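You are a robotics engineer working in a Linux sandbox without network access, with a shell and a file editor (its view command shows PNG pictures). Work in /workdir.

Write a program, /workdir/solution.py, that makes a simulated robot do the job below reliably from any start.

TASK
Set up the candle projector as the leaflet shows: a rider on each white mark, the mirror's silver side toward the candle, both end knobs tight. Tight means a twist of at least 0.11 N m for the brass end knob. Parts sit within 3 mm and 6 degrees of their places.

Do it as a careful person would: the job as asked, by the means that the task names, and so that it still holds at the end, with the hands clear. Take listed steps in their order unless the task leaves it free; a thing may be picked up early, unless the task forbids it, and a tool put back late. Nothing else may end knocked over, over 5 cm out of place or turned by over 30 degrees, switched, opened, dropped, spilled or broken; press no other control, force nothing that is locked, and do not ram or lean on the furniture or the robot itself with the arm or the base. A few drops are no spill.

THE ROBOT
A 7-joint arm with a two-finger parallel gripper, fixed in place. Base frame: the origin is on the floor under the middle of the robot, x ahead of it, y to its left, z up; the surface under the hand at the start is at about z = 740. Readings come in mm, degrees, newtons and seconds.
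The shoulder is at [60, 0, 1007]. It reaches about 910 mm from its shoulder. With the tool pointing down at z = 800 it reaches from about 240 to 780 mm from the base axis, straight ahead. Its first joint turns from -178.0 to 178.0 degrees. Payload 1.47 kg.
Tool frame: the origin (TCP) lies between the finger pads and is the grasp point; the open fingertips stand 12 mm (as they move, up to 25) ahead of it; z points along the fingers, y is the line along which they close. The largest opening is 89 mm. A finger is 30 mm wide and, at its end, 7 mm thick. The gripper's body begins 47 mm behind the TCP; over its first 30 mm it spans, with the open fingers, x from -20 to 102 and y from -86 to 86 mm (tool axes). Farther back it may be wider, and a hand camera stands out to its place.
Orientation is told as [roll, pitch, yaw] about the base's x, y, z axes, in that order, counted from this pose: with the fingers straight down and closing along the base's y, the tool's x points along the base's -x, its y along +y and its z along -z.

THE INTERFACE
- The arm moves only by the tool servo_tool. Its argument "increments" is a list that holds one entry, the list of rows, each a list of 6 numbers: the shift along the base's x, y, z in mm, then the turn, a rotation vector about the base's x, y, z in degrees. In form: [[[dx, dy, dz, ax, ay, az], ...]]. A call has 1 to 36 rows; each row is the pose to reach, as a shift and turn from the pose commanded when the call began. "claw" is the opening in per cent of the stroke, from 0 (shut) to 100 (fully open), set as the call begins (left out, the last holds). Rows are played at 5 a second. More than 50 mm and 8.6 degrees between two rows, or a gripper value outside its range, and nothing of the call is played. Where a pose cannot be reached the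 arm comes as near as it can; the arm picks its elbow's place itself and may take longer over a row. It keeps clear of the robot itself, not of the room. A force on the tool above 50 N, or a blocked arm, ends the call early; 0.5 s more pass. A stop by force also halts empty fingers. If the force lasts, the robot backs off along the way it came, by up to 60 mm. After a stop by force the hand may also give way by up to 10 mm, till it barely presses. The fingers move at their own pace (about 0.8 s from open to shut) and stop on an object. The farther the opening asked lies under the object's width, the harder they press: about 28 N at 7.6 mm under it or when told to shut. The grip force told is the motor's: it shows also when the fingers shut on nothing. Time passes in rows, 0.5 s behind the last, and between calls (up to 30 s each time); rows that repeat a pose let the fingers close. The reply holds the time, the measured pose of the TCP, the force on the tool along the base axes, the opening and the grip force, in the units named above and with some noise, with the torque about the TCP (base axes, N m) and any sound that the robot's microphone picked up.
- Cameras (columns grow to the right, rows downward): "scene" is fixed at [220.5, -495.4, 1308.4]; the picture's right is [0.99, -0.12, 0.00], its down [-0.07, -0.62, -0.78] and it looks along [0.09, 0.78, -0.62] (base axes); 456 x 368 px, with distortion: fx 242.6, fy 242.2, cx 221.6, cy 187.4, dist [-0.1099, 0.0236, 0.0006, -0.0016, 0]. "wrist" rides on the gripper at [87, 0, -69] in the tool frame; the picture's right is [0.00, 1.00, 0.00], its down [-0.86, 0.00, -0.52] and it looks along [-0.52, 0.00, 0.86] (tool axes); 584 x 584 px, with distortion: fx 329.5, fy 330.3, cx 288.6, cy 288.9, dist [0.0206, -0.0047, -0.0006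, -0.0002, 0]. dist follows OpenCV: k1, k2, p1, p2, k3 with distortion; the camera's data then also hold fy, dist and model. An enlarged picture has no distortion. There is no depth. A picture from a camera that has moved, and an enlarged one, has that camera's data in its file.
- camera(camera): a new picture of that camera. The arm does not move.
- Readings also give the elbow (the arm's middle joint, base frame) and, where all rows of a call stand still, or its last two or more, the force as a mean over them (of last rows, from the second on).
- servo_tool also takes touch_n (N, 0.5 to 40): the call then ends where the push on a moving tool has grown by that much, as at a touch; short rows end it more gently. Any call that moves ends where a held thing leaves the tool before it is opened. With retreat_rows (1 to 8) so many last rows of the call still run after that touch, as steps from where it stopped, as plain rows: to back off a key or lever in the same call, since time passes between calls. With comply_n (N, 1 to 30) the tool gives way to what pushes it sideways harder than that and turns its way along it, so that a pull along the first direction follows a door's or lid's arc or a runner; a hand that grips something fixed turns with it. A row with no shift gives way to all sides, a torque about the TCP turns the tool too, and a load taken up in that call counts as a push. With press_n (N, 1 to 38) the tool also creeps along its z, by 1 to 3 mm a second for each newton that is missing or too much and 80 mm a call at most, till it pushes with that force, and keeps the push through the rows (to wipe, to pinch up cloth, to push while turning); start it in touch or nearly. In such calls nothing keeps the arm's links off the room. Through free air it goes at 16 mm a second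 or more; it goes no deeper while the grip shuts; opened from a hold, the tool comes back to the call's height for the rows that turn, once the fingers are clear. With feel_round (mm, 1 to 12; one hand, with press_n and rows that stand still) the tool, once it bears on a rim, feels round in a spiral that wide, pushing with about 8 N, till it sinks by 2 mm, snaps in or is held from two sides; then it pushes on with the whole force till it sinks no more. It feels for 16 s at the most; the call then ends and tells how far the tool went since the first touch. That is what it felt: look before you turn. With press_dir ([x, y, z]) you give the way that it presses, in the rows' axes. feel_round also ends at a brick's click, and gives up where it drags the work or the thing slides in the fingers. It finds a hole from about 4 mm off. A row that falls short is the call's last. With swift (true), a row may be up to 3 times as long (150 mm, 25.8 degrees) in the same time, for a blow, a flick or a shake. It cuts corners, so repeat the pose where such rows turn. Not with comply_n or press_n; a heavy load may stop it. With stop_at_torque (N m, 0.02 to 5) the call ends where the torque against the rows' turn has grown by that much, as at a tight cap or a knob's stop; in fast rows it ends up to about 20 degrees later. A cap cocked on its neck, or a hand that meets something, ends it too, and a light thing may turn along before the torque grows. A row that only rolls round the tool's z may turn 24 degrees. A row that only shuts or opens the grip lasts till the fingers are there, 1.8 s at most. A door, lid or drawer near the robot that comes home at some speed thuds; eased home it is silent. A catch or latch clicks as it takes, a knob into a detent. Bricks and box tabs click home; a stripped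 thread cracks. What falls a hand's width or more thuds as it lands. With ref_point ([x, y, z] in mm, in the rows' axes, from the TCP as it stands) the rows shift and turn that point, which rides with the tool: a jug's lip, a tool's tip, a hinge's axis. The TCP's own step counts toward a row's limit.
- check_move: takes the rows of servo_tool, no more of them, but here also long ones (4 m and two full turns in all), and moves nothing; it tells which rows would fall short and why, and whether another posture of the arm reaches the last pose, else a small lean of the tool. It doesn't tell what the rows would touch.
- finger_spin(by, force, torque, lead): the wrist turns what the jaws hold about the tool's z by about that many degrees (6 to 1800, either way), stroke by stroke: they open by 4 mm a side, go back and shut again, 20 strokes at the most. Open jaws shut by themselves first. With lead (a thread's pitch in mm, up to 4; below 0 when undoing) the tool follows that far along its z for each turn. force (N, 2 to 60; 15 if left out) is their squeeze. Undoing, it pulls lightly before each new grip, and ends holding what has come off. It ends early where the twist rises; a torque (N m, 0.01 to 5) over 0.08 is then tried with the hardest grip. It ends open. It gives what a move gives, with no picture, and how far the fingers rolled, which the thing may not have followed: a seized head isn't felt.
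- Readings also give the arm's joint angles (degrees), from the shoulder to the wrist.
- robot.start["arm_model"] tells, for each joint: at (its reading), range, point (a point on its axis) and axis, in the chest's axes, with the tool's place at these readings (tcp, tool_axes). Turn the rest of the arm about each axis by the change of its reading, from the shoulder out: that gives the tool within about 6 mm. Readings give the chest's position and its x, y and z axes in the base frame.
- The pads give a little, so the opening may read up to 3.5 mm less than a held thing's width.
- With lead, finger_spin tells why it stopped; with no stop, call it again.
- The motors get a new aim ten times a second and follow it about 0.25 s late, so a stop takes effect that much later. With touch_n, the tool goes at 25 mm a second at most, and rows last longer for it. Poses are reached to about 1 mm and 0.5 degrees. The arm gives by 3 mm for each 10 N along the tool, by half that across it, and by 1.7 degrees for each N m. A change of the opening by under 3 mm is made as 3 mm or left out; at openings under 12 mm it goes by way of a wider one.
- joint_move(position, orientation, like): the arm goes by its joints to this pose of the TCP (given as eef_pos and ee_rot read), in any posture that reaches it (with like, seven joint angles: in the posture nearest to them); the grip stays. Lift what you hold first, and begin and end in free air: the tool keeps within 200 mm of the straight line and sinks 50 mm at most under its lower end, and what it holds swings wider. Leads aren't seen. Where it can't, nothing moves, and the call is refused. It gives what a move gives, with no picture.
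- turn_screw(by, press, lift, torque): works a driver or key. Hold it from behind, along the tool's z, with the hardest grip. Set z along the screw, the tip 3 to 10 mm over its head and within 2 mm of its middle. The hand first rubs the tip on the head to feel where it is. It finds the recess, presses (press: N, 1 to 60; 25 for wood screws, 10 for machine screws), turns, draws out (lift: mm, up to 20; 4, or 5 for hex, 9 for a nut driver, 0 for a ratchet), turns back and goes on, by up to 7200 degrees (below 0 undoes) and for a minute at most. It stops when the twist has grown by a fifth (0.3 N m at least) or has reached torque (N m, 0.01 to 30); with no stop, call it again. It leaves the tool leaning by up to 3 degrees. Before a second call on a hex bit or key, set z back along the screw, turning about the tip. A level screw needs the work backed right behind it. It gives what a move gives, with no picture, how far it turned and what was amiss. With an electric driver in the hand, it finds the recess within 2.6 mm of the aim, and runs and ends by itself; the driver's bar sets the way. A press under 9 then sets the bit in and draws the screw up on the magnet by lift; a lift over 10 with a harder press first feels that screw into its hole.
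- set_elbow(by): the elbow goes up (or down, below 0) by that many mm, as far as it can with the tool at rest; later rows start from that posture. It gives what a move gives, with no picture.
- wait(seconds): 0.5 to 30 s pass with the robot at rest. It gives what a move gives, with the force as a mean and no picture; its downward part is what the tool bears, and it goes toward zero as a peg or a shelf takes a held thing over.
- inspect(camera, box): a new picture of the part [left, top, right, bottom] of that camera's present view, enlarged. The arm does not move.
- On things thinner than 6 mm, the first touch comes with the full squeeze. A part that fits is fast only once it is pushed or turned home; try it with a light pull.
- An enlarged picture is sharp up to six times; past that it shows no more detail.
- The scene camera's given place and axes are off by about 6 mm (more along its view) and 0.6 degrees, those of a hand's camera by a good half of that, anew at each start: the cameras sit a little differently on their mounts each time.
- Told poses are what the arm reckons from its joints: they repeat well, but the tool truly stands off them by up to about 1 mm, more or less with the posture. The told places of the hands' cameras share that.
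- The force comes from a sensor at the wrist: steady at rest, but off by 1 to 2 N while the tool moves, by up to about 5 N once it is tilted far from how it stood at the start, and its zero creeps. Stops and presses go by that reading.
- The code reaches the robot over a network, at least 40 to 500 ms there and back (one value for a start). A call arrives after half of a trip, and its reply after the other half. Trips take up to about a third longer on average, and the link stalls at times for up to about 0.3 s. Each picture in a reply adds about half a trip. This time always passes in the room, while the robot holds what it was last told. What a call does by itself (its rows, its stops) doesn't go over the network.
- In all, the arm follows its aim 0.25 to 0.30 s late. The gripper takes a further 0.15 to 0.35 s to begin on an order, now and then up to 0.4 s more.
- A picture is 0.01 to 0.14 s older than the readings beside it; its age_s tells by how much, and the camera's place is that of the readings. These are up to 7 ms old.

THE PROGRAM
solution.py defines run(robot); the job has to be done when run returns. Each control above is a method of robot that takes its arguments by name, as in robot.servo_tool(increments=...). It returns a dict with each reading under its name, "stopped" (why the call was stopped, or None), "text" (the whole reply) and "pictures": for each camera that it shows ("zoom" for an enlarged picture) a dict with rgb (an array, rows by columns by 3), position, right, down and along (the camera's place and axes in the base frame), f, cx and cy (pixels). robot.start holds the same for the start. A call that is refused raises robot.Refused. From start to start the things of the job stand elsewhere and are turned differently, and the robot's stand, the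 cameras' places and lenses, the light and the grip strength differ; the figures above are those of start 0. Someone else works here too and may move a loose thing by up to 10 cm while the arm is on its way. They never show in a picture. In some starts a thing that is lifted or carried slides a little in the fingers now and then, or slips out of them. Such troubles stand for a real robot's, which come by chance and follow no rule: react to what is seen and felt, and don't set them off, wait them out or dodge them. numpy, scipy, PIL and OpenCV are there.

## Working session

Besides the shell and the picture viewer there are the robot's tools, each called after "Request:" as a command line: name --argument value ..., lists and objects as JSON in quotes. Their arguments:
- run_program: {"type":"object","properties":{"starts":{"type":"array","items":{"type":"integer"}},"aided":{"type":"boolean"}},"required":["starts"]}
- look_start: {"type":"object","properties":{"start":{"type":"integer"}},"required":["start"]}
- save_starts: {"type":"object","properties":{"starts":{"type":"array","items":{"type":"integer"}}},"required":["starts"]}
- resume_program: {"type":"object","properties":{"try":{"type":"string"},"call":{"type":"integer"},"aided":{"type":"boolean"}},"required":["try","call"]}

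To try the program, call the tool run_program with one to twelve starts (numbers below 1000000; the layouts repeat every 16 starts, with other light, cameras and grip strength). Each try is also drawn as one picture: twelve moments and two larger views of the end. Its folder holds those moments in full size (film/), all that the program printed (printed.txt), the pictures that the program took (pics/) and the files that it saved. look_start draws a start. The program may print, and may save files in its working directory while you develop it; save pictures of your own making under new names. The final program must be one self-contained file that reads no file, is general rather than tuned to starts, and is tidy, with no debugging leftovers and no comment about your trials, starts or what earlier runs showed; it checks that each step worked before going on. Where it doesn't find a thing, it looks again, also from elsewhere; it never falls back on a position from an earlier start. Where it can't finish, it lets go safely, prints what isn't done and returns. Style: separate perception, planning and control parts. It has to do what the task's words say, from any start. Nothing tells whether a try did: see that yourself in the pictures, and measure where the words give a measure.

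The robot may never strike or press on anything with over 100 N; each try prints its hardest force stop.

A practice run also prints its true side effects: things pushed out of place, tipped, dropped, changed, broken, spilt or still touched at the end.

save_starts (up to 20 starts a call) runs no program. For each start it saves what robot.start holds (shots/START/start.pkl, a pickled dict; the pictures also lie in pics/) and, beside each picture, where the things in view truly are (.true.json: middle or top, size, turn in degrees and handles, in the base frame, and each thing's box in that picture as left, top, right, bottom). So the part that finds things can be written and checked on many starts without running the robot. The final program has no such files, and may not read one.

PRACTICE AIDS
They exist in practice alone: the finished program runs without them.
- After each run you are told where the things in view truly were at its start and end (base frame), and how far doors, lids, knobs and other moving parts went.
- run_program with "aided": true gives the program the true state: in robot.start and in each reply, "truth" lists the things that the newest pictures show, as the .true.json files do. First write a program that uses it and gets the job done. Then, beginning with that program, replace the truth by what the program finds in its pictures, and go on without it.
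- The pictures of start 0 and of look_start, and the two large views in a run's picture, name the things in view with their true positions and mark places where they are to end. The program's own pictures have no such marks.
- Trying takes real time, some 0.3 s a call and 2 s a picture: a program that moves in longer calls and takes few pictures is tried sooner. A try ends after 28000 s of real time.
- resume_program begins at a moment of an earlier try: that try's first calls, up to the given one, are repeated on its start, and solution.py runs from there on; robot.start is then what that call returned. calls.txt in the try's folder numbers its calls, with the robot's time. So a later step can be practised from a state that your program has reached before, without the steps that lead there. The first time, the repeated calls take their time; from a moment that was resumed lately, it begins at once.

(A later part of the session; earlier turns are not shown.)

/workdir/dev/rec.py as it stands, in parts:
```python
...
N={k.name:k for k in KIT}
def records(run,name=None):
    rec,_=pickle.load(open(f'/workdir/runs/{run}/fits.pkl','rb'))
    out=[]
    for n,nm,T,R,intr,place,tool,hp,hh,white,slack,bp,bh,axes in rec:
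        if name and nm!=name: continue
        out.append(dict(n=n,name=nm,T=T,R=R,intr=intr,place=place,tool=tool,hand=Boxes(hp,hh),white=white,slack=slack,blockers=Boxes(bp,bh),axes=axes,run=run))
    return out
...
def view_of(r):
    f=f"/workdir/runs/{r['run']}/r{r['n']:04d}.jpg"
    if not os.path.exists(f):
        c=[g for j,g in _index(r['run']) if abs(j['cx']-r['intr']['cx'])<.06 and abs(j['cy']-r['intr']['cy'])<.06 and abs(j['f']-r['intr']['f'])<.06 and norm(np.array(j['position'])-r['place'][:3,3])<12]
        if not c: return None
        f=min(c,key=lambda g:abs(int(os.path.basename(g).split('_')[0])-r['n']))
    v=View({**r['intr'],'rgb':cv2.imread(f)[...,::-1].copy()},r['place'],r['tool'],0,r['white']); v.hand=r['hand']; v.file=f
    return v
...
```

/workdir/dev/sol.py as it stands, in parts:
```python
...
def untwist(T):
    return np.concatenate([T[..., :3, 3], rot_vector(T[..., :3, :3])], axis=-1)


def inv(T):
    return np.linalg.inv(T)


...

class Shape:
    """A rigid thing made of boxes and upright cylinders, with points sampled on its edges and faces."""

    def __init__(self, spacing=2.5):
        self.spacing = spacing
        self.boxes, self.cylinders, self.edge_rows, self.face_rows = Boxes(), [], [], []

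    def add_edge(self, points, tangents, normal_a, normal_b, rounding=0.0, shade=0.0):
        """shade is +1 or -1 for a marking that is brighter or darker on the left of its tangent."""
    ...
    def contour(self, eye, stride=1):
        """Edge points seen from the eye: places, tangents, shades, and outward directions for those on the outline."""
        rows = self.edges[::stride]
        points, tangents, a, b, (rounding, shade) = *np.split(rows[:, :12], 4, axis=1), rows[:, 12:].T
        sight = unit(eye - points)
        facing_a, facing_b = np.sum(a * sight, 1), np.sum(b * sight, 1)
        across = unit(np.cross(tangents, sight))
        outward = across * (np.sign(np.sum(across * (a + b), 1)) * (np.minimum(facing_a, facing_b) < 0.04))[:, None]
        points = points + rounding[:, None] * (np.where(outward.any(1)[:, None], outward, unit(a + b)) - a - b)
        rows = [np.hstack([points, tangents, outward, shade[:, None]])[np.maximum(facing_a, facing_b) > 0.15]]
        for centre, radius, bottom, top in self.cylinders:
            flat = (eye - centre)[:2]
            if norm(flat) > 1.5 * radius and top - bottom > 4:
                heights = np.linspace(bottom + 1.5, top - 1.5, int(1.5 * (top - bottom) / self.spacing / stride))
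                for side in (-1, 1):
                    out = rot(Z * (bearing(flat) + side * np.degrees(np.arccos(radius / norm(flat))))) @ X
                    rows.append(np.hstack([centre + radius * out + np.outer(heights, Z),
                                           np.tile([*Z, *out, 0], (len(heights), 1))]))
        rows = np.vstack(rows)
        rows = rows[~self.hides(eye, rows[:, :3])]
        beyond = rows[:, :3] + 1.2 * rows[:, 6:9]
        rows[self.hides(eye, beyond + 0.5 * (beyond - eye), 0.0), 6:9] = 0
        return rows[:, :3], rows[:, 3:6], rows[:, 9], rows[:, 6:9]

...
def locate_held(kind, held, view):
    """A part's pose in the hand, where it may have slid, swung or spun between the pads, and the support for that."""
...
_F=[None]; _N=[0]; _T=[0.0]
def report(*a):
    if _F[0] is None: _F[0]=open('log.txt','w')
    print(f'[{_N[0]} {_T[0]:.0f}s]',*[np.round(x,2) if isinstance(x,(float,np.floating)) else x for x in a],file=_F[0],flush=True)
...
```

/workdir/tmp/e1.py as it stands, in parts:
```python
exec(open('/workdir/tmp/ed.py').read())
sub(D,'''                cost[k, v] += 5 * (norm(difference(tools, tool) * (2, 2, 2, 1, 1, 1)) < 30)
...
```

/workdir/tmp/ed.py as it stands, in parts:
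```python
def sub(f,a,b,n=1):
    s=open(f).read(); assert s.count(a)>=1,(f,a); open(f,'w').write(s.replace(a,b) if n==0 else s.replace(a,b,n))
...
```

View /workdir/tmp/m.png

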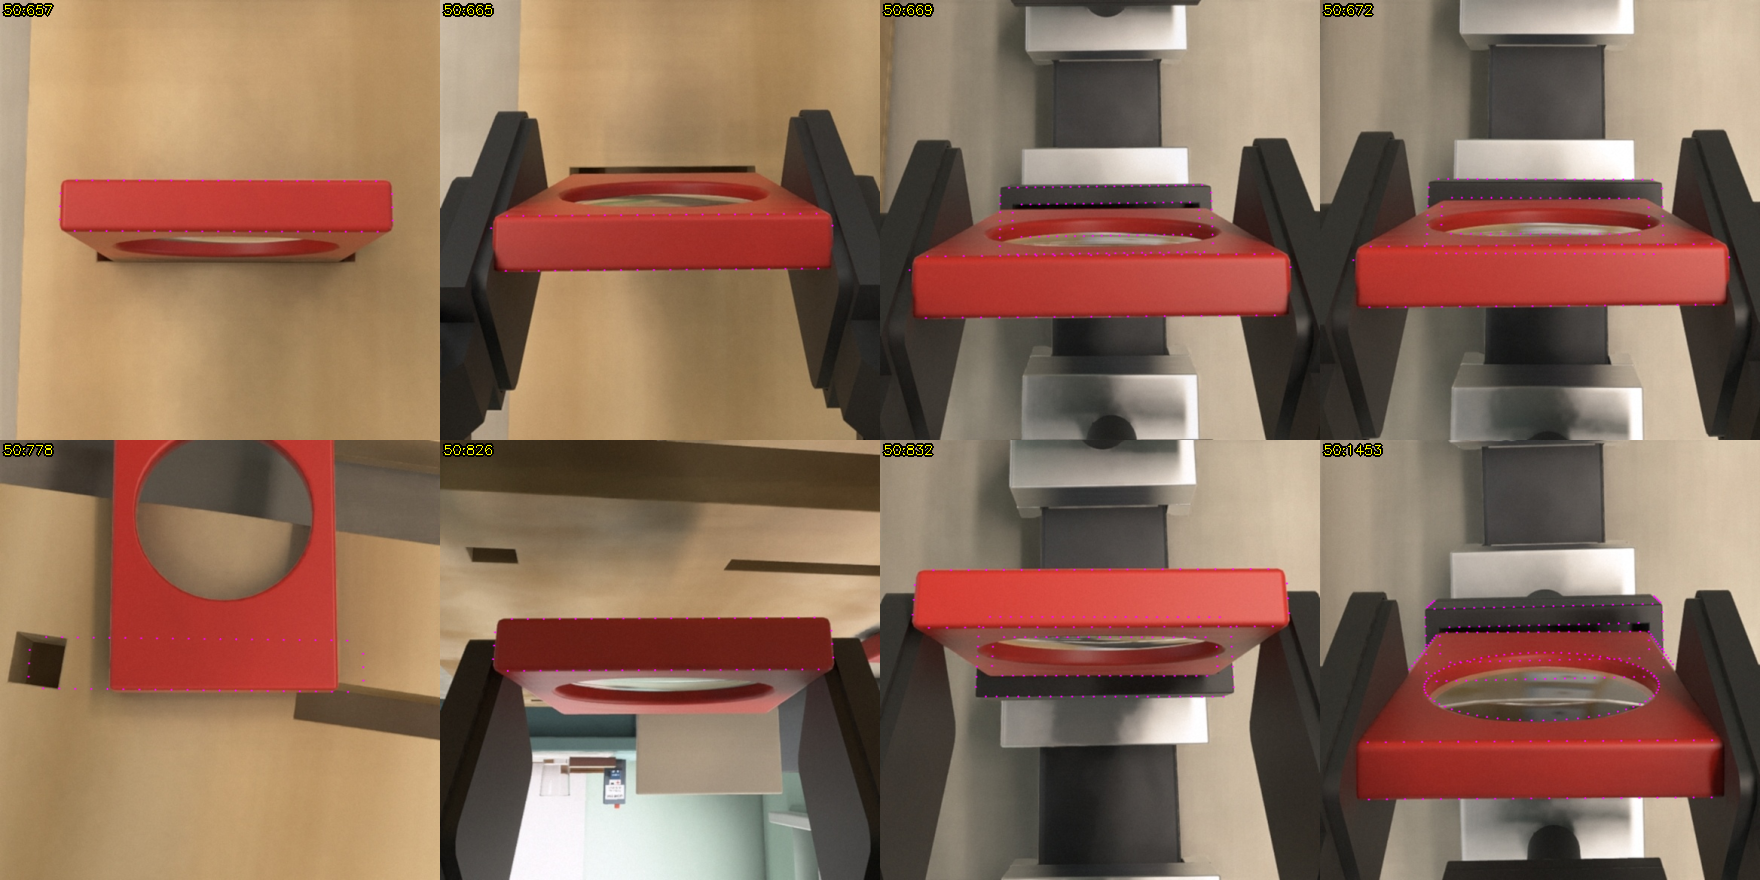

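```bash
cd /workdir; cat src/c_perception.py
```

```text
# ======================================================================================
# Perception
# ======================================================================================

def camera_pose(picture):
    axes = np.array([picture['right'], picture['down'], picture['along']]).T
    return pose(picture['position'], rot(rot_vector(axes)))


def sample(image, pixels):
    """Reads the image at a table of pixel positions; outside the image it gives 0."""
    return cv2.remap(image, np.ascontiguousarray(pixels, np.float32), None, cv2.INTER_LINEAR)


def blurred(image, width):
    return cv2.GaussianBlur(image.astype(np.float32), (0, 0), width)


def way_of(directions):
    """Which of the eight edge maps belongs to each direction in a picture."""
    return np.rint(bearing(directions) / 22.5).astype(int) % 8


@dataclass
class Match:
    """Model edge points, and how far along their normals the nearest edges in the pictures lie."""
    points: np.ndarray
    normals: np.ndarray
    gaps: np.ndarray
    strengths: np.ndarray
    errors: np.ndarray

    @staticmethod
    def joined(matches):
        return Match(*[np.concatenate(column) for column in zip(*[vars(m).values() for m in matches])])

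    def slopes(self, frame):
        """How the gaps close under a shift and turn of the points in the given frame."""
        R = frame[:3, :3]
        return np.hstack([self.normals @ R, np.radians(np.cross(self.points - frame[:3, 3], self.normals)) @ R])

    def support(self):
        """The share of the points that lie on an edge."""
        return float(np.sum(self.strengths * (abs(self.gaps) < 1.3 * self.errors)) / max(len(self.gaps), 20))


class View:
    """A picture, the place of its camera, and the hand that may stand in front of it."""
    FINE = 128

    def __init__(self, picture, place, tool=None, opening=0.0, white=None):
        self.rgb, self.place, self.tool, self.white = picture['rgb'], place, tool, white
        self.paint = self.shares = None
        self.focus = np.array([picture['f'], picture.get('fy', picture['f'])])
        self.centre = np.array([picture['cx'], picture['cy']])
        self.distortion = np.array(picture.get('dist', np.zeros(5)))
        self.size = np.array(self.rgb.shape[1::-1])
        self.hand = Boxes() if tool is None else (finger_boxes(opening) + PALM).at(tool)

    @property
    def eye(self):
        return self.place[:3, 3]

    @property
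    def smooth(self):
        return blurred(self.rgb, 0.9)

    @cached_property
    def gradients(self):
        """Along the columns and the rows, in FINE parts of a grey level per pixel."""
        return [np.int16(cv2.Scharr(self.smooth, cv2.CV_32F, *way) * (self.FINE / 32)) for way in ((1, 0), (0, 1))]

    @cached_property
    def grain(self):
        """The size of a gradient that is mere noise."""
        return max(float(np.percentile(np.hypot(*[norm(g[::4, ::4] / self.FINE) for g in self.gradients]), 35)), 0.35)

    @cached_property
    def edge_maps(self):
        """For each of eight directions, how near each pixel is to a sharp edge that runs that way, from 0 to 255."""
        maps = []
        for angle in np.radians(np.arange(8) * 22.5):
            c, s, (gx, gy) = np.float32(np.cos(angle) / self.FINE), np.float32(np.sin(angle) / self.FINE), self.gradients
            rise = norm(c * gy - s * gx)
            clean = np.minimum(rise - 1.5 * norm(c * gx + s * gy) - self.grain, 2 * (rise - blurred(rise, 2.5)))
            near = blurred(cv2.dilate(np.clip(clean / (2 * self.grain + 2), 0, 1), np.ones((3, 3))), 1.0)
            maps.append(np.uint8(np.rint(255 * near)))
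        return np.array(maps)

    def painted(self, paint):
        """How far each pixel has the paint's colour."""
        if paint is not self.paint:
            self.paint = paint
            self.shares = paint.share(cv2.cvtColor(self.smooth / np.float32(self.white), cv2.COLOR_RGB2HSV))
        return self.shares

    def blobs(self, paint, radius, unknown, edges):
        """Bright where a thing of this colour and about this many pixels in radius has edges in the unknown area."""
        colour = self.painted(paint) * unknown
        outline = cv2.dilate(colour, np.ones((5, 5))) * unknown * edges / 255
        return blurred(colour, 0.3 * radius) * blurred(outline, 0.55 * radius) * (1 - 0.8 * blurred(colour, radius))

    def strange_edges(self, scene):
        """The edge maps, dimmed on the leaflet and along the edges of all known things."""
        strange = self.free * self.clear_of(scene.backdrop(60, 120))
        for shape, T, blockers in scene.things():
            points, tangents, _, _ = self.contour(shape, T, blockers)
            ends = self.project(points[:, None] + tangents[:, None] * np.array([[-0.6], [0.6]]) * shape.spacing)
            cv2.polylines(strange, np.rint(ends).astype(np.int32), False, 0, 5)
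        return np.where(strange, self.edge_maps, self.edge_maps // 5)

    def clear_of(self, boxes):
        mask = np.ones(self.rgb.shape[:2], np.uint8)
        for corners in boxes.corners().reshape(-1, 8, 3):
            if ((corners - self.eye) @ self.place[:3, 2]).min() > 5:
                cv2.fillConvexPoly(mask, cv2.convexHull(np.rint(self.project(corners)).astype(np.int32)), 0)
        return cv2.erode(mask, np.ones((7, 7)))

    @cached_property
    def free(self):
        return self.clear_of(self.hand)

    def project(self, points):
        local = (points - self.eye) @ self.place[:3, :3]
        x, y = np.moveaxis(local[..., :2] / np.maximum(local[..., 2:], 1e-3), -1, 0)
        k1, k2, p1, p2, k3 = self.distortion
        r = np.minimum(x * x + y * y, 2.5)
        gain = 1 + r * (k1 + r * (k2 + r * k3))
        x, y = np.clip(x, -9, 9), np.clip(y, -9, 9)
        bent = np.stack([x * gain + 2 * p1 * x * y + p2 * (r + 2 * x * x),
                         y * gain + 2 * p2 * x * y + p1 * (r + 2 * y * y)], axis=-1)
        return bent * self.focus + self.centre

    def frames(self, points, margin=4.0):
        pixels = self.project(points)
        return ((pixels > margin) & (pixels < self.size - 1 - margin)).all(-1)

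    def covers(self, points, margin=4.0):
        """Which of these points, all well beyond the hand, are in the picture."""
        seen = self.frames(points, margin)
        columns, rows = self.project(points[seen]).astype(int).T
        seen[seen] = self.free[rows, columns]
        return seen

    def sees(self, points, blockers=Boxes()):
        seen = self.frames(points)
        seen[seen] = ~(self.hand.hide(self.eye, points[seen], 0.5) | blockers.hide(self.eye, points[seen], -0.5))
        return seen

    def contour(self, shape, T, blockers=Boxes(), stride=1):
        points, tangents, shades, outward = shape.contour(apply(inv(T), self.eye), stride)
        points, R = apply(T, points), T[:3, :3]
        seen = self.sees(points, blockers)
        return points[seen], tangents[seen] @ R.T, shades[seen], outward[seen] @ R.T

    def match(self, shape, T, reach, blockers=Boxes()):
        """Looks for edges within reach of the shape's contour."""
        points, tangents, shades, _ = self.contour(shape, T, blockers)
        if not len(points):
            return Match(points, points, shades, shades, shades)
        normals = unit(np.cross(self.eye - points, tangents))
        pixels = self.project(points)
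        along = unit(self.project(points + 0.1 * tangents) - pixels)
        across = along[:, ::-1] * (1, -1)
        scale = np.sum((self.project(points + 0.1 * normals) - pixels) * across, 1) / 0.1
        span = max(reach * np.median(scale), 2.0)
        offsets = steps(span + 1.5, 0.5)
        spots = pixels[:, None] + offsets[:, None] * across[:, None]
        gx, gy = [np.mean([sample(g, spots + k * along[:, None]) for k in (-1.5, 0, 1.5)], axis=0) / self.FINE
                  for g in self.gradients]
        rise, stray = [gx * d[:, None, :1] + gy * d[:, None, 1:] for d in (across, along)]
        height = norm(rise)
        clean = np.maximum(height - norm(stray) - self.grain, 0) * (rise.sum(2) * shades[:, None] >= 0)
        peaks = (height[:, 1:-1] >= height[:, :-2]) & (height[:, 1:-1] >= height[:, 2:])
        merit = peaks * np.sqrt(clean[:, 1:-1]) * np.exp(-1.2 * (offsets[1:-1] / span) ** 2)
        n, k = np.arange(len(points)), merit.argmax(1) + 1
        before, top, after = height[n, k - 1], height[n, k], height[n, k + 1]
        offset = offsets[k] + 0.25 * np.clip((before - after) / np.minimum(before - 2 * top + after, -1e-6), -1, 1)
        strengths = np.minimum(clean[n, k] / (2.5 * self.grain), 1) * (merit[n, k - 1] > 0)
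        return Match(points, normals, offset / scale, strengths, 0.3 + 0.6 / scale)

    def likeness(self, kind, T, blockers, shifts=np.zeros((1, 2)), stride=1):
        """For each level shift of the pose, how well the edges, the colour inside and the colour outside agree."""
        points, tangents, _, outward = self.contour(kind.shape, T, blockers, stride)
        faces, normals, painted = kind.shape.surface(apply(inv(T), self.eye), stride ** 2)
        faces = apply(T, faces)
        seen = self.sees(faces, blockers) & (normals @ T[2, :3] > (0.6 if kind.paint.mirrors else -1))
        groups = [points, faces[seen & painted], np.vstack([(points + 3 * outward)[outward.any(1)], faces[seen & ~painted]])]
        if min(map(len, groups)) < 3:
            return None
        here, *moved = self.project(np.vstack(groups) + np.array([0 * X, X, Y])[:, None])
        pixels = np.clip(np.rint(here + np.tensordot(shifts, moved - here, 1)).astype(int), 0, self.size - 1)
        on, inside, outside = np.split(pixels @ (1, self.size[0]), np.cumsum([len(g) for g in groups[:2]]), axis=1)
        ways = way_of(self.project(points + tangents) - here[:len(points)])
        colour = self.painted(kind.paint).ravel()
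        return np.array([self.edge_maps.reshape(8, -1)[ways, on].mean(1) / 255,
                         colour[inside].mean(1), 1 - colour[outside].mean(1)]).T

    def rough_likeness(self, kind, edge_maps, poses):
        """A quick score for each of many poses, which leaves aside what may be hidden."""
        edges, faces = kind.shape.edges[::len(kind.shape.edges) // 80 + 1], kind.shape.faces[:60]
        back, origins = np.swapaxes(poses[:, :3, :3], 1, 2), poses[:, None, :3, 3]
        sight = unit(((self.eye - origins) @ poses[:, :3, :3])[:, 0] - kind.shape.middle)
        shown = np.maximum(sight @ edges[:, 6:9].T, sight @ edges[:, 9:12].T) > 0.15
        facing = np.maximum(sight @ faces[:, 3:6].T, 0) * faces[:, 6]
        here, ahead, skin = [self.project(points @ back + origins)
                             for points in (edges[:, :3], edges[:, :3] + edges[:, 3:6], faces[:, :3])]
        columns, rows = np.moveaxis(np.clip(np.rint(here).astype(int), 0, self.size - 1), -1, 0)
        on_edges = np.sum(edge_maps[way_of(ahead - here), rows, columns] * shown, 1) / (shown.sum(1) + 3)
        colour = np.sum(sample(self.painted(kind.paint), skin) * facing, 1) / (facing.sum(1) + 0.01)
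        return on_edges * (0.15 + 0.85 * colour)

    def plan(self, image, xs, ys, height):
        """The image laid out on a level plane, rows along x, and where the plane is in view."""
        points = np.stack(np.broadcast_arrays(xs[:, None], ys, height), axis=-1)
        return sample(image, self.project(points)), self.covers(points)


def robust_step(slopes, match, reach, state, slack):
    """The change of state that closes most gaps, held back by a prior of the given width."""
    step = np.zeros(len(state))
    for _ in range(4):
        misses = (match.gaps - slopes @ step) / np.maximum(match.errors, reach / 2)
        weights = match.strengths / match.errors ** 2 / (1 + 2 * misses ** 2) ** 2 / 4
        information = slopes.T @ (slopes * weights[:, None]) + np.diag(1 / slack ** 2)
        step = np.linalg.solve(information, slopes.T @ (weights * match.gaps) - state / slack ** 2)
    return step


def narrowing(reach):
    return np.append(np.geomspace(reach, 0.8, 5), 0.8)


def fit(shape, T, views, slack, reach=3.0, blockers=Boxes(), axes=np.eye(3)):
    """Refines a pose on the edges in the views; slack is how far it may shift and turn along the axes."""
    frame, state = pose(apply(T, shape.middle), axes), np.zeros(6)
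    for span in narrowing(reach):
        now = frame @ twist(state) @ inv(frame) @ T
        match = Match.joined([view.match(shape, now, span, blockers) for view in views])
        step = robust_step(match.slopes(frame), match, span, state, np.array(slack, float))
        state = state + step
    return frame @ twist(state) @ inv(frame) @ T, match.support()


def best_fit(shape, starts, views, slack, reach, blockers=Boxes(), axes=np.eye(3), enough=0.9):
    """Fits from one start after the other, until one fit has enough support."""
    best = fit(shape, starts[0], views, slack, 1.0, blockers, axes)
    for T in starts:
        if best[1] > enough:
            break
        result = fit(shape, T, views, slack, reach, blockers, axes)
        if result[1] > best[1] + 0.01:
            best = result
    return best


def locate_resting(scene, part, view, slack=(4, 4, 0.7, 1, 1, 8), least=0.5):
    """Corrects the pose of a part on the bench or on the rail; gives how well the picture bears it out."""
    kind, blockers = part.kind, scene.solids(part).near(part.middle, 200)
    starts = [turned_about(shifted(part.pose, (x, y, 0)), part.middle, Z * yaw)
              for x, y, yaw in ((0, 0, 0), (4, 0, 0), (-4, 0, 0), (0, 4, 0), (0, -4, 0), (0, 0, 10), (0, 0, -10))]
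    T, support = best_fit(kind.shape, starts, [view], slack, 3.0, blockers)
    fits = [(T, support)] + [fit(kind.shape, T @ twin, [view], slack, 3.0, blockers) for twin in kind.twins]
    merits = np.array([merit([view.likeness(kind, T, blockers)], support) for T, support in fits])
    T, support = fits[merits.argmax() if merits.max() > merits[0] + 0.15 else 0]
    if support > least:
        part.pose = T
    return support


def locate_rail(scene, view, blockers=Boxes()):
    """Corrects the rail's pose; gives how well the picture bears it out."""
    rail, support = fit(RAIL, scene.rail, [view], (2, 2, 0.4, 0.1, 0.05, 0.3), 2.5,
                        scene.part_boxes() + blockers, scene.rail[:3, :3])
    if support > 0.5:
        scene.move_rail(rail)
    return support


def recover_rail(scene, view):
    """Finds a rail that has been pushed aside, in a picture of all of it."""
    spotted = spot_rail(view, scene.table, scene.rail[:3, 3], 400)
    nudges = sorted(grid(steps(16, 8), steps(16, 8), steps(4, 2)), key=norm)
    starts = ([] if spotted is None else [spotted]) + [scene.rail @ twist((x, y, 0, 0, 0, yaw)) for x, y, yaw in nudges]
    rail, support = best_fit(RAIL, starts, [view], (8, 8, 0.3, 0.1, 0.05, 2), 6.0, scene.part_boxes(), enough=0.8)
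    if support > 0.5:
        scene.move_rail(rail)


def locate_held(kind, held, view):
    """A part's pose in the hand, where it may have slid, swung or spun between the pads, and the support for that."""
    T, across = view.tool @ held, view.tool[:3, 1]
    spins = kind is CUP and abs(held[1, 2]) < 0.5
    along = T[:3, 2] if spins else view.tool[:3, 2]
    axes = np.column_stack([unit(np.cross(across, along)), across, along])
    pads, down = apply(view.tool, 12 * Z), unit(across * across[2] - Z)
    slack = (2.5, 0.5, 2.5, 0.5, 4, 8 if spins else 0.5)
    slips = sorted(grid(np.arange(0, 25, 4), steps(24, 8)), key=lambda slip: slip[0] + abs(slip[1]))
    starts = [shifted(turned_about(T, pads, swing * across), slide * down) for slide, swing in slips]
    found, support = best_fit(kind.shape, starts, [view], slack, 2.5, axes=axes)
    if spins:
        starts = found @ turned(np.outer(np.arange(0, kind.symmetry, 15), Z))
        found, support = best_fit(kind.shape, starts, [view], slack, 2.0, axes=axes, enough=1)
        found = kind.nearest(found, T)
    return inv(view.tool) @ found, support


def calibrate(views, mount, rail, reach):
    """Fits the hand camera's mount and the rail's pose together to the rail's marks in several views."""
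    frame, state = pose(apply(rail, MARKS.middle)), np.zeros(12)
    slack = np.array([6, 6, 6, 1, 1, 1, 20, 20, 2 if len(views) < 3 else 10, 0.2, 0.2, 3])
    for span in narrowing(reach):
        now = frame @ twist(state[6:]) @ inv(frame) @ rail
        matches = [view.match(MARKS, now, span) for view in views]
        slopes = np.vstack([np.hstack([-m.slopes(view.place), m.slopes(frame)]) for view, m in zip(views, matches)])
        match = Match.joined(matches)
        state = state + robust_step(slopes, match, span, state, slack)
        for view in views:
            view.place = view.tool @ mount @ twist(state[:6])
    return mount @ twist(state[:6]), frame @ twist(state[6:]) @ inv(frame) @ rail


def spot_rail(view, table, around=np.zeros(3), reach=900.0, cell=4.0):
    """Finds the row of six white marks on a dark beam; the red foot tells which way it lies."""
    xs, ys = around[0] + steps(reach, cell), around[1] + steps(reach, cell)
    colours, seen = view.plan(view.smooth, xs, ys, table + RAIL_TOP)
    border, rows = int(230 / cell), []
    layers = [(np.pad(np.where(seen, cv2.blur(np.log(light + 10), (3, 3)), np.float32('nan')), border,
                      constant_values=np.nan), grid(places, (-10, 10)))
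              for light, places in ((colours.min(2), MARKS_X), (colours.max(2), MARKS_X[1:] - 36))]
    for yaw in np.arange(0, 180, 1.5):
        R = rot(Z * yaw)
        marks, gaps = [np.array([layer[i:i + len(xs), j:j + len(ys)] for i, j in
                                 np.rint(spots @ R[:2, :2].T / cell).astype(int) + border]) for layer, spots in layers]
        score = np.nan_to_num(marks.min(0) - gaps.max(0) + 0.3 * (marks.mean(0) - gaps.mean(0)))
        i, j = np.unravel_index(score.argmax(), score.shape)
        if score[i, j] > 0.3:
            rows.append((score[i, j], pose((xs[i], ys[j], table), R)))
    foot = grid(steps(8, 8) - STUD_X, (-46, -38, 38, 46), (14,))
    for _, rail in apart(rows, 40):
        rail, _ = fit(MARKS, rail, [view], (20, 20, 0.1, 0.1, 0.1, 4), reach=10)
        for T in (rail, rail @ turned(Z * 180)):
            red, green, _ = sample(view.smooth, view.project(apply(T, foot))[None])[0].T
            if np.mean(red > 1.6 * green + 10) > 0.2:
                return T
    return None


def white_of(views, rail):
    marks = apply(rail, grid(MARKS_X, (-8, 8), (RAIL_TOP,)))
    seen = [(view, marks[view.sees(marks)]) for view in views]
    return np.median(np.vstack([sample(v.smooth, v.project(spots)[None])[0] for v, spots in seen if len(spots)]), axis=0)


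def spot_trays(views, scene, cell=4.0):
    """Fits the two wooden trays' rectangles to the wood-coloured ground."""
    reach = steps(720, cell)
    middle = apply(scene.bench, -170 * X)
    plans = [view.plan(view.painted(WOOD), middle[0] + reach, middle[1] + reach, scene.table + TRAY_TOP) for view in views]
    wood = np.max([share * seen for share, seen in plans], axis=0)
    centre, options = (len(reach) - 1) / 2, []
    for shape in TRAYS:
        size = np.rint(2 * shape.boxes.halves[0, 1::-1] / cell).astype(int) // 2 * 2 + 1
        tops = []
        for yaw in np.arange(0, 180, 1.5):
            level = cv2.warpAffine(wood, cv2.getRotationMatrix2D((centre, centre), -yaw, 1), wood.shape)
            inner, outer = [cv2.boxFilter(level, -1, tuple(size + rim), normalize=False) for rim in (0, 6)]
            score = (2.5 * inner - 1.5 * outer) / size.prod()
            for i, j in np.argwhere((score > 0.45) & (score == cv2.dilate(score, np.ones((41, 41))))):
                R = rot(Z * yaw)
                tops.append((score[i, j], pose([*middle[:2], scene.table] + R @ [reach[i], reach[j], 0], R)))
        for _, T in apart(tops, 150)[:2]:
            T, support = fit(shape, T, views, (10, 10, 0.3, 0.1, 0.1, 3), reach=12)
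            options.append((support, T, shape))
    return [(shape, T) for _, T, shape in apart(options, 150)[:2]]


def apart(options, distance):
    """Options (score, pose, ...) from the best down, less those that lie near a better one."""
    kept = []
    for option in sorted(options, key=lambda o: -o[0]):
        if all(norm(option[1][:3, 3] - other[1][:3, 3]) > distance for other in kept):
            kept.append(option)
    return kept


class Search:
    """Looks for parts in a set of views, by their colour and their edges.
    resting and askew yield options, each a score and a pose, from the likeliest place on."""
    SURE, LIKELY = 0.66, 0.4

    def __init__(self, scene, views):
        self.scene, self.views = scene, views

    def find(self, parts, options):
        """Gives poses to as many of these parts, all of one kind, as it can; tells whether all are beyond doubt."""
        kind, missing, doubtful = parts[0].kind, list(parts), []
        for score, T in options:
            if score > self.SURE and self.vacant(kind, T):
                missing.pop().pose = T
            else:
                doubtful.append((score, T))
            if not missing:
                return True
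        for score, T in sorted(doubtful, key=lambda option: -option[0]):
            if missing and score > self.LIKELY and self.vacant(kind, T):
                missing.pop().pose = T
        return False

    def vacant(self, kind, T):
        return kind.shape.bulk.gaps(T[None], self.scene.part_boxes())[0] > -7

    def best_views(self, point, most):
        clear = [view for view in self.views if view.covers(point[None], 22)[0]]
        return sorted(clear, key=lambda view: norm(view.eye - point))[:most]

    def agreement(self, images, spots):
        """How far the views' images agree that something is at each spot of a grid."""
        total, count = 0, 0
        for view, image in zip(self.views, images):
            seen = view.covers(spots.reshape(-1, 3), 12).reshape(spots.shape[:2])
            total, count = total + seen * np.log(sample(image, view.project(spots)) + 0.01), count + seen
        return np.float32(np.exp(total / np.maximum(count, 1)) * count / (count + 0.5))

    def confirm(self, kind, T, slack):
        """Refines a guess; gives its score and its pose."""
        middle = apply(T, kind.shape.middle)
        near, views = self.scene.solids().near(middle, 130), self.best_views(middle, 4)
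        if not views:
            return 0.0, T
        T, _ = fit(kind.shape, T, views, slack, 3.0, near)
        return merit([view.likeness(kind, T, near) for view in views])[0], T

    def resting(self, kind, rests, region):
        """Options for a part that rests level on the table or on a tray."""
        scene, rail = self.scene, RAIL.bulk.at(self.scene.rail)
        stances = [(rest, shifted(kind.resting(rest), (scene.table + level) * Z), level > 0) for rest in rests
                   for level in {0.0, TRAY_TOP, TRAY_TOP - kind.sunk * (rest == UPRIGHT)}]
        images = [view.blobs(kind.paint, kind.shape.radius, view.free * view.clear_of(scene.part_boxes() + rail),
                             view.edge_maps.max(0)) for view in self.views]
        on_tray = scene.on_tray(region.reshape(-1, 3)).reshape(region.shape[:2])
        heights = {(max((apply(T, kind.shape.middle)[2] - scene.table) // 4 * 4 + 2, tray * (TRAY_TOP + 6)), tray)
                   for _, T, tray in stances}
        scores = np.max([self.agreement(images, region + height * Z) * (on_tray == tray) for height, tray in heights], 0)
        for _, seed in peaks(scores, region):
            taken = any(norm((p.middle - seed)[:2]) < 0.4 * p.kind.shape.radius + 5
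                        for p in scene.parts if p.pose is not None)
            if not taken and not rail.hold([seed + 14 * Z], 6)[0]:
                yield best_of(self.confirm(kind, T, (3, 3, 0.7, 0.5, 0.5, 8)) for T in self.guesses(kind, stances, seed))

    def guesses(self, kind, stances, seed):
        """The best pose near the seed for each stance: a rest, its pose at the origin, and whether that is on a tray."""
        scene, found, place = self.scene, [], seed * (1, 1, 0)
        shifts = grid(*[steps(0.5 * kind.shape.radius + 3, 2)] * 2)
        near, stride = scene.solids().near(seed, 100), 1 + (kind.shape.radius > 25)
        for rest, start, tray in stances:
            middle = apply(start, kind.shape.middle) + place
            spots = np.column_stack([middle[:2] + shifts, np.full(len(shifts), middle[2] + 5 * tray)])
            allowed = shifts[(scene.on_tray(spots) == tray) & ~near.hold(spots, 1.0)]
            views, best = self.best_views(middle, 3) if len(allowed) else [], (0, None)
            for yaw in kind.yaws(rest) if views else ():
                T = pose(place, rot(Z * yaw)) @ start
                scores = merit([view.likeness(kind, T, near, allowed, stride) for view in views])
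                if scores.max() > best[0]:
                    best = (scores.max(), shifted(T, (*allowed[scores.argmax()], 0)))
            found.append(best)
        return [T for score, T in found if score > max(0.25, 0.75 * best_of(found)[0])]

    def askew(self, kind, region):
        """Options for a part that lies anyhow, on or against other things."""
        scene, radius, seeds = self.scene, kind.shape.radius, []
        solids, edges = scene.solids(), {view: view.strange_edges(scene) for view in self.views}
        images = [view.blobs(kind.paint, radius, view.free, np.maximum(edges[view].max(0), 51) - 51) for view in self.views]
        for height in np.arange(8, 125, 8):
            for score, seed in peaks(self.agreement(images, region + height * Z), region + height * Z):
                room = solids.distances(seed[None]).min()
                if 2 < room and min(room, height) < 0.7 * radius + 4 and not scene.backdrop().hold([seed])[0]:
                    seeds.append((score, pose(seed)))
        for _, seed in apart(seeds, radius + 10):
            options = [self.confirm(kind, T, (3, 3, 3, 5, 5, 5)) for T in self.tumble(kind, seed[:3, 3], edges)]
            options += [self.confirm(kind, best_of(options)[1] @ twin, (3, 3, 3, 5, 5, 5)) for twin in kind.twins]
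            yield best_of((score * self.bearable(kind, T[None], 4)[0], T) for score, T in options if self.vacant(kind, T))

    def bearable(self, kind, poses, play):
        """1 for poses that touch what lies round them, less for those that hang in the air or cut into it.
        A part may reach into a tray as far as its hole goes."""
        scene, bulk = self.scene, kind.shape.bulk
        trays = bulk.gaps(poses, sum((shape.bulk.at(T) for shape, T in scene.trays), Boxes()))
        gaps = np.min([np.clip(0, trays, trays + kind.sunk), lowest(bulk, poses) - scene.table,
                       bulk.gaps(poses, (scene.part_boxes() + RAIL.bulk.at(scene.rail)).near(poses[0, :3, 3], 150))], axis=0)
        return np.clip(1 + (play - abs(gaps + 2)) / 15, 0.6, 1)

    def tumble(self, kind, seed, edges):
        """Likely poses near the seed, bred from a swarm of random ones on ever sharper edge maps."""
        views, random, centring = self.best_views(seed, 4), np.random.default_rng(0), pose(-kind.shape.middle)
        swarm = pose(seed + random.normal(size=(24000, 3)) * (0.2 * kind.shape.radius + 2),
                     Rotation.random(24000, random_state=random).as_matrix())
        for blur, kept, brood in ((5, 500, 14), (3.5, 250, 20), (2.2, 120, 30), (1.3, 60, 50), (0.7, 14, 1)):
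            scores = np.zeros(len(swarm))
            for view in views:
                sharp = edges[view]
                maps = np.array([blurred(sharp[k] + 0.1 * blur * np.add(sharp[k - 1], sharp[k - 7], dtype=np.float32), blur)
                                 for k in range(8)])
                scores += in_batches(partial(view.rough_likeness, kind, maps), swarm @ centring)
            best = np.argsort(-scores)[:2500]
            best = best[np.argsort(-scores[best] * self.bearable(kind, swarm[best] @ centring, 2 * blur + 4))]
            cells = np.rint(untwist(swarm[best]) / (8, 8, 8, 20, 20, 20) / (0.4 + blur / 5))
            swarm = swarm[best[np.sort(np.unique(cells, axis=0, return_index=True)[1])[:kept]]]
            jolts = random.normal(size=(brood, len(swarm), 6)) * blur * (np.arange(brood) > 0)[:, None, None]
            swarm = (swarm @ pose(0.6 * jolts[..., :3], rot(jolts[..., 3:] * 75 / kind.shape.radius))).reshape(-1, 4, 4)
        return swarm @ centring


def peaks(scores, spots):
    """The scores that stand out on a grid, with their spots, from the best down."""
    top = (scores > 0.015) & (scores == cv2.dilate(scores, np.ones((7, 7))))
    return sorted(zip(scores[top], spots[top]), key=lambda peak: -peak[0])


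def best_of(options):
    return max(options, key=lambda option: option[0], default=(0.0, None))


def merit(likenesses, support=None):
    """One score, from 0 to 1, out of what several views tell. The support of a fit may stand in for the edges."""
    known = [marks for marks in likenesses if marks is not None]
    edges, inside, outside = np.mean(known, axis=0).T if known else np.zeros((3, 1))
    return (edges if support is None else support) * inside * (0.6 + 0.4 * outside)
```

```bash
cd /workdir; cat dev/rec.py; cat dev/t10.py; cat dev/common.py | head -60; cat tmp/ed.py; cat tmp/r1.py; cat build.sh
```

```text
from common import *
import glob,os
N={k.name:k for k in KIT}
def records(run,name=None):
    rec,_=pickle.load(open(f'/workdir/runs/{run}/fits.pkl','rb'))
    out=[]
    for n,nm,T,R,intr,place,tool,hp,hh,white,slack,bp,bh,axes in rec:
        if name and nm!=name: continue
        out.append(dict(n=n,name=nm,T=T,R=R,intr=intr,place=place,tool=tool,hand=Boxes(hp,hh),white=white,slack=slack,blockers=Boxes(bp,bh),axes=axes,run=run))
    return out
@cache
def _index(run):
    return [(json.load(open(f)),f[:-4]+'png') for f in sorted(glob.glob(f"/workdir/runs/{run}/pics/*_zoom.json"))]
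def view_of(r):
    f=f"/workdir/runs/{r['run']}/r{r['n']:04d}.jpg"
    if not os.path.exists(f):
        c=[g for j,g in _index(r['run']) if abs(j['cx']-r['intr']['cx'])<.06 and abs(j['cy']-r['intr']['cy'])<.06 and abs(j['f']-r['intr']['f'])<.06 and norm(np.array(j['position'])-r['place'][:3,3])<12]
        if not c: return None
        f=min(c,key=lambda g:abs(int(os.path.basename(g).split('_')[0])-r['n']))
    v=View({**r['intr'],'rgb':cv2.imread(f)[...,::-1].copy()},r['place'],r['tool'],0,r['white']); v.hand=r['hand']; v.file=f
    return v
class J: pass
def load_seek(run,n):
    job=J(); job.scene=sc=Scene(740,None,np.array([60,0,1007.])); job.seats=seats_of_leaflet(); load_scene(job,f'/workdir/runs/{run}/seek{n}.scene')
    i,intr,vs=pickle.load(open(f'/workdir/runs/{run}/seek{n}.pkl','rb'))
    views=[View({**intr,'rgb':cv2.imread(f'/workdir/runs/{run}/w{k:04d}.png')[...,::-1].copy()},pl,tool,op,sc.white) for k,pl,tool,op in vs]
    return sc,sc.parts[i],views
def crop(v,items,point,size=300,scale=1.0):
    im=draw(v,items,scale); u=v.project(np.array(point,float))*scale
    return cv2.getRectSubPix(im,(size,size),tuple(map(float,u)))
def label(im,t): cv2.putText(im,t,(3,14),0,.45,(0,0,0),3); cv2.putText(im,t,(3,14),0,.45,(0,255,255),1); return im
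def load_job(run,n,start=None):
    job=J(); start=start or int(run.split('start')[1])%16
    st=pickle.load(open(f'/workdir/shots/{start}/start.pkl','rb')); kin=Kinematics(st)
    job.scene=sc=Scene(740,None,kin.shoulder); job.seats=seats_of_leaflet(); load_scene(job,f'/workdir/runs/{run}/scene{n}.pkl'); job.planner=Planner(kin,sc); job.start=st
    return job
from common import *
import os
for s in sorted(map(int,os.listdir('/workdir/shots'))):
    st=pickle.load(open(f'/workdir/shots/{s}/start.pkl','rb')); pic=st['pictures']['scene']
    d=json.load(open(f'/workdir/shots/{s}/pics/000_scene.true.json')); L=d if isinstance(d,list) else d.get('things',d)
    t=[t for t in L if t['name']=='optical rail']
    v=View(pic,camera_pose(pic)); r=spot_rail(v,740.)
    if r is None: print(s,'NONE',t and t[0]['centre'], st['eef_pos'])
    else: print(s,(r[:2,3]-t[0]['centre'][:2]).round(0), round(float(wrapped(bearing(r[:3,0])-[v for k,v in t[0].items() if 'turn' in k or 'yaw' in k][0])),1),end=' | ')
import sys,pickle,json,time
sys.path.insert(0,'/workdir/dev')
from sol import *
np.set_printoptions(suppress=True,precision=2,linewidth=170)
STARTS=[16,1,2,3,4,21,6,7,8,9,10,11,12,13,14,15]
def load(s,tags=('first','cal','survey')):
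    d=pickle.load(open(f'/workdir/data/{s}.pkl','rb'))
    vs=[]
    for tag,pic,tool,op in d['log']:
        if tag in tags:
            v=View(pic,tool@d['mount'],tool,op); v.tag=tag; vs.append(v)
    return d,vs
def truth(s):
    out=[]
    for c in ('scene','wrist'):
        d=json.load(open(f'/workdir/shots/{s%16}/pics/000_{c}.true.json')); L=d if isinstance(d,list) else d.get('things',d)
        out+=[t for t in L if 'centre' in t and not any(t['name']==o['name'] and t['centre']==o['centre'] for o in out)]
    return out
def draw(v,items,scale=1,blockers=Boxes()):
    im=cv2.resize(v.rgb[...,::-1],None,fx=scale,fy=scale,interpolation=cv2.INTER_CUBIC)
    for sh,T in items:
        for u in v.project(v.contour(sh,T,blockers)[0]): cv2.circle(im,tuple(((u+.5)*scale*16-8).astype(int)),11,(255,0,255),-1,cv2.LINE_AA,4)
    return im
def save(ims,cols,f='/workdir/tmp/m.png'):
    h=max(i.shape[0] for i in ims);w=max(i.shape[1] for i in ims)
    M=np.zeros(((len(ims)+cols-1)//cols*h,cols*w,3),np.uint8)
    for k,i in enumerate(ims): M[k//cols*h:k//cols*h+i.shape[0],k%cols*w:k%cols*w+i.shape[1]]=i
    cv2.imwrite(f,M)
def sub(f,a,b,n=1):
    s=open(f).read(); assert s.count(a)>=1,(f,a); open(f,'w').write(s.replace(a,b) if n==0 else s.replace(a,b,n))
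def between(f,a,b,new):
    s=open(f).read(); i=s.index(a); j=s.index(b,i) if b else len(s); open(f,'w').write(s[:i]+new+s[j:])
A,B,C,D,E,F=['/workdir/src/'+n+'.py' for n in('a_geometry','b_models','c_perception','d_planning','e_control','f_job')]
_run=run
def run(robot):
    try: _run(Spy(robot))
    except Exception:
        report(traceback.format_exc()); print(traceback.format_exc()[-300:])
    finish_debug(_job[0])
#!/bin/bash
# usage: build.sh [extra files]  -> solution.py
cd /workdir; cat src/[a-z]_*.py "$@" > solution.py; cp solution.py dev/sol.py; python3 -m py_compile solution.py
```

```bash
cd /workdir; export OMP_NUM_THREADS=1 OPENBLAS_NUM_THREADS=1; cp -r src tmp/src_030b; python - <<'E'
exec(open('/workdir/tmp/ed.py').read())
sub(B,"""        rows = [np.hstack([points, tangents, outward, shade[:, None]])[np.maximum(facing_a, facing_b) > 0.15]]
""","""        shown = np.maximum(facing_a, facing_b) > np.where(np.sum(a * b, 1) > 0.5, 0.15, GRAZING[0])
        rows = [np.hstack([points, tangents, outward, shade[:, None]])[shown]]
""")
sub(B,"class Shape:","GRAZING = [0.03]\n\nclass Shape:")
E
./build.sh tmp/dbg.py tmp/r1.py
cat > dev/t20.py <<'E'
from rec import *
import sol
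run=sys.argv[1]
for n in map(int,sys.argv[2:]):
  for r in records(run):
    if r['n']!=n or r['name'] in('rail','slotted holder'): continue
    v=view_of(r); k=N[r['name']]
    for g in (0.15,0.03):
        GRAZING[0]=g
        held,s=locate_held(k,inv(v.tool)@r['R'],v); T=v.tool@held
        print(n,g,round(s,2),untwist(inv(r['R'])@T))
E
sed -i 's/^def report(\*a):/def report(*a):\n    if __import__("os").environ.get("QUIET"): return/' tmp/dbg.py; grep -n "imwrite" tmp/dbg.py | head -3; ./build.sh; cat src/[a-z]_*.py > dev/sol.py; cat tmp/dbg.py >> dev/sol.py; mkdir -p tmp/scratch; cd tmp/scratch; QUIET=1 PYTHONPATH=/workdir/dev python /workdir/dev/t20.py 030_start50 665 669 672 679 687 753 826 829 832 838 1453
```

```text
35:        if _last[0] is not v: _last[:]=[v,[]]; cv2.imwrite(f'r{_N[0]:04d}.jpg',v.rgb[...,::-1],[1,96])
51:    v=_wide(self); v.n=_N[0]; v.opening=self.arm.opening; cv2.imwrite(f'w{_N[0]:04d}.png',v.rgb[...,::-1]); _views.append((_N[0],v.place,v.tool,self.arm.opening)); return vTraceback (most recent call last):
  File "/workdir/dev/t20.py", line 1, in <module>
    from rec import *
  File "/workdir/dev/rec.py", line 1, in <module>
    from common import *
  File "/workdir/dev/common.py", line 3, in <module>
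    from sol import *
  File "/workdir/dev/sol.py", line 10, in <module>
    import cv2
ModuleNotFoundError: No module named 'cv2'
```

```bash
cd /workdir/tmp/scratch; export OMP_NUM_THREADS=1 OPENBLAS_NUM_THREADS=1; QUIET=1 python /workdir/dev/t20.py 030_start50 665 669 672 679 687 753 826 829 832 838 1453
```

```text
665 0.15 1.0 [-0.34 -0.01  0.24  0.02  0.33  0.02]
665 0.03 0.98 [ 0.52 -0.05 -1.13  0.05 -0.71  0.07]
669 0.15 0.98 [-0.38 -0.    0.02  0.    0.33  0.01]
669 0.03 0.98 [ 0.99 -0.1  -1.2   0.05 -1.1   0.03]
672 0.15 0.98 [-0.43 -0.01 -0.01  0.    0.37  0.01]
672 0.03 0.98 [ 1.39 -0.08 -1.    0.07 -1.4   0.03]
679 0.15 0.98 [-0.42 -0.01 -0.07  0.01  0.35  0.01]
679 0.03 0.97 [ 1.83 -0.07 -1.    0.05 -1.82 -0.  ]
687 0.15 0.95 [-0.33 -0.    0.17  0.    0.31  0.01]
687 0.03 0.98 [ 2.13  0.05 -4.31 -0.05 -2.19 -0.01]
753 0.15 0.95 [-0.17 -0.    0.02 -0.    0.15  0.  ]
753 0.03 0.85 [ 5.75 -0.03 -6.5  -0.03 -5.86 -0.07]
826 0.15 1.0 [ 0.42 -0.02  0.06  0.02 -0.36 -0.02]
826 0.03 0.97 [-1.12  0.15 -0.37  0.16  1.04  0.03]
829 0.15 1.0 [-0.15 -0.01 -0.08  0.    0.15  0.01]
829 0.03 0.96 [-1.05  0.14 -0.72  0.09  1.09  0.1 ]
832 0.15 1.0 [ 0.47 -0.    0.02  0.   -0.39 -0.02]
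832 0.03 0.97 [-1.67  0.17 -0.75  0.11  1.71  0.11]
838 0.15 1.0 [ 0.19 -0.   -0.03 -0.   -0.15  0.01]
838 0.03 0.98 [-1.96  0.19 -0.69  0.12  1.9   0.07]
1453 0.15 0.98 [-0.06  0.04 -0.24  0.03 -0.05 -0.02]
1453 0.03 0.98 [-0.06  0.04 -0.24  0.03 -0.05 -0.02]
```

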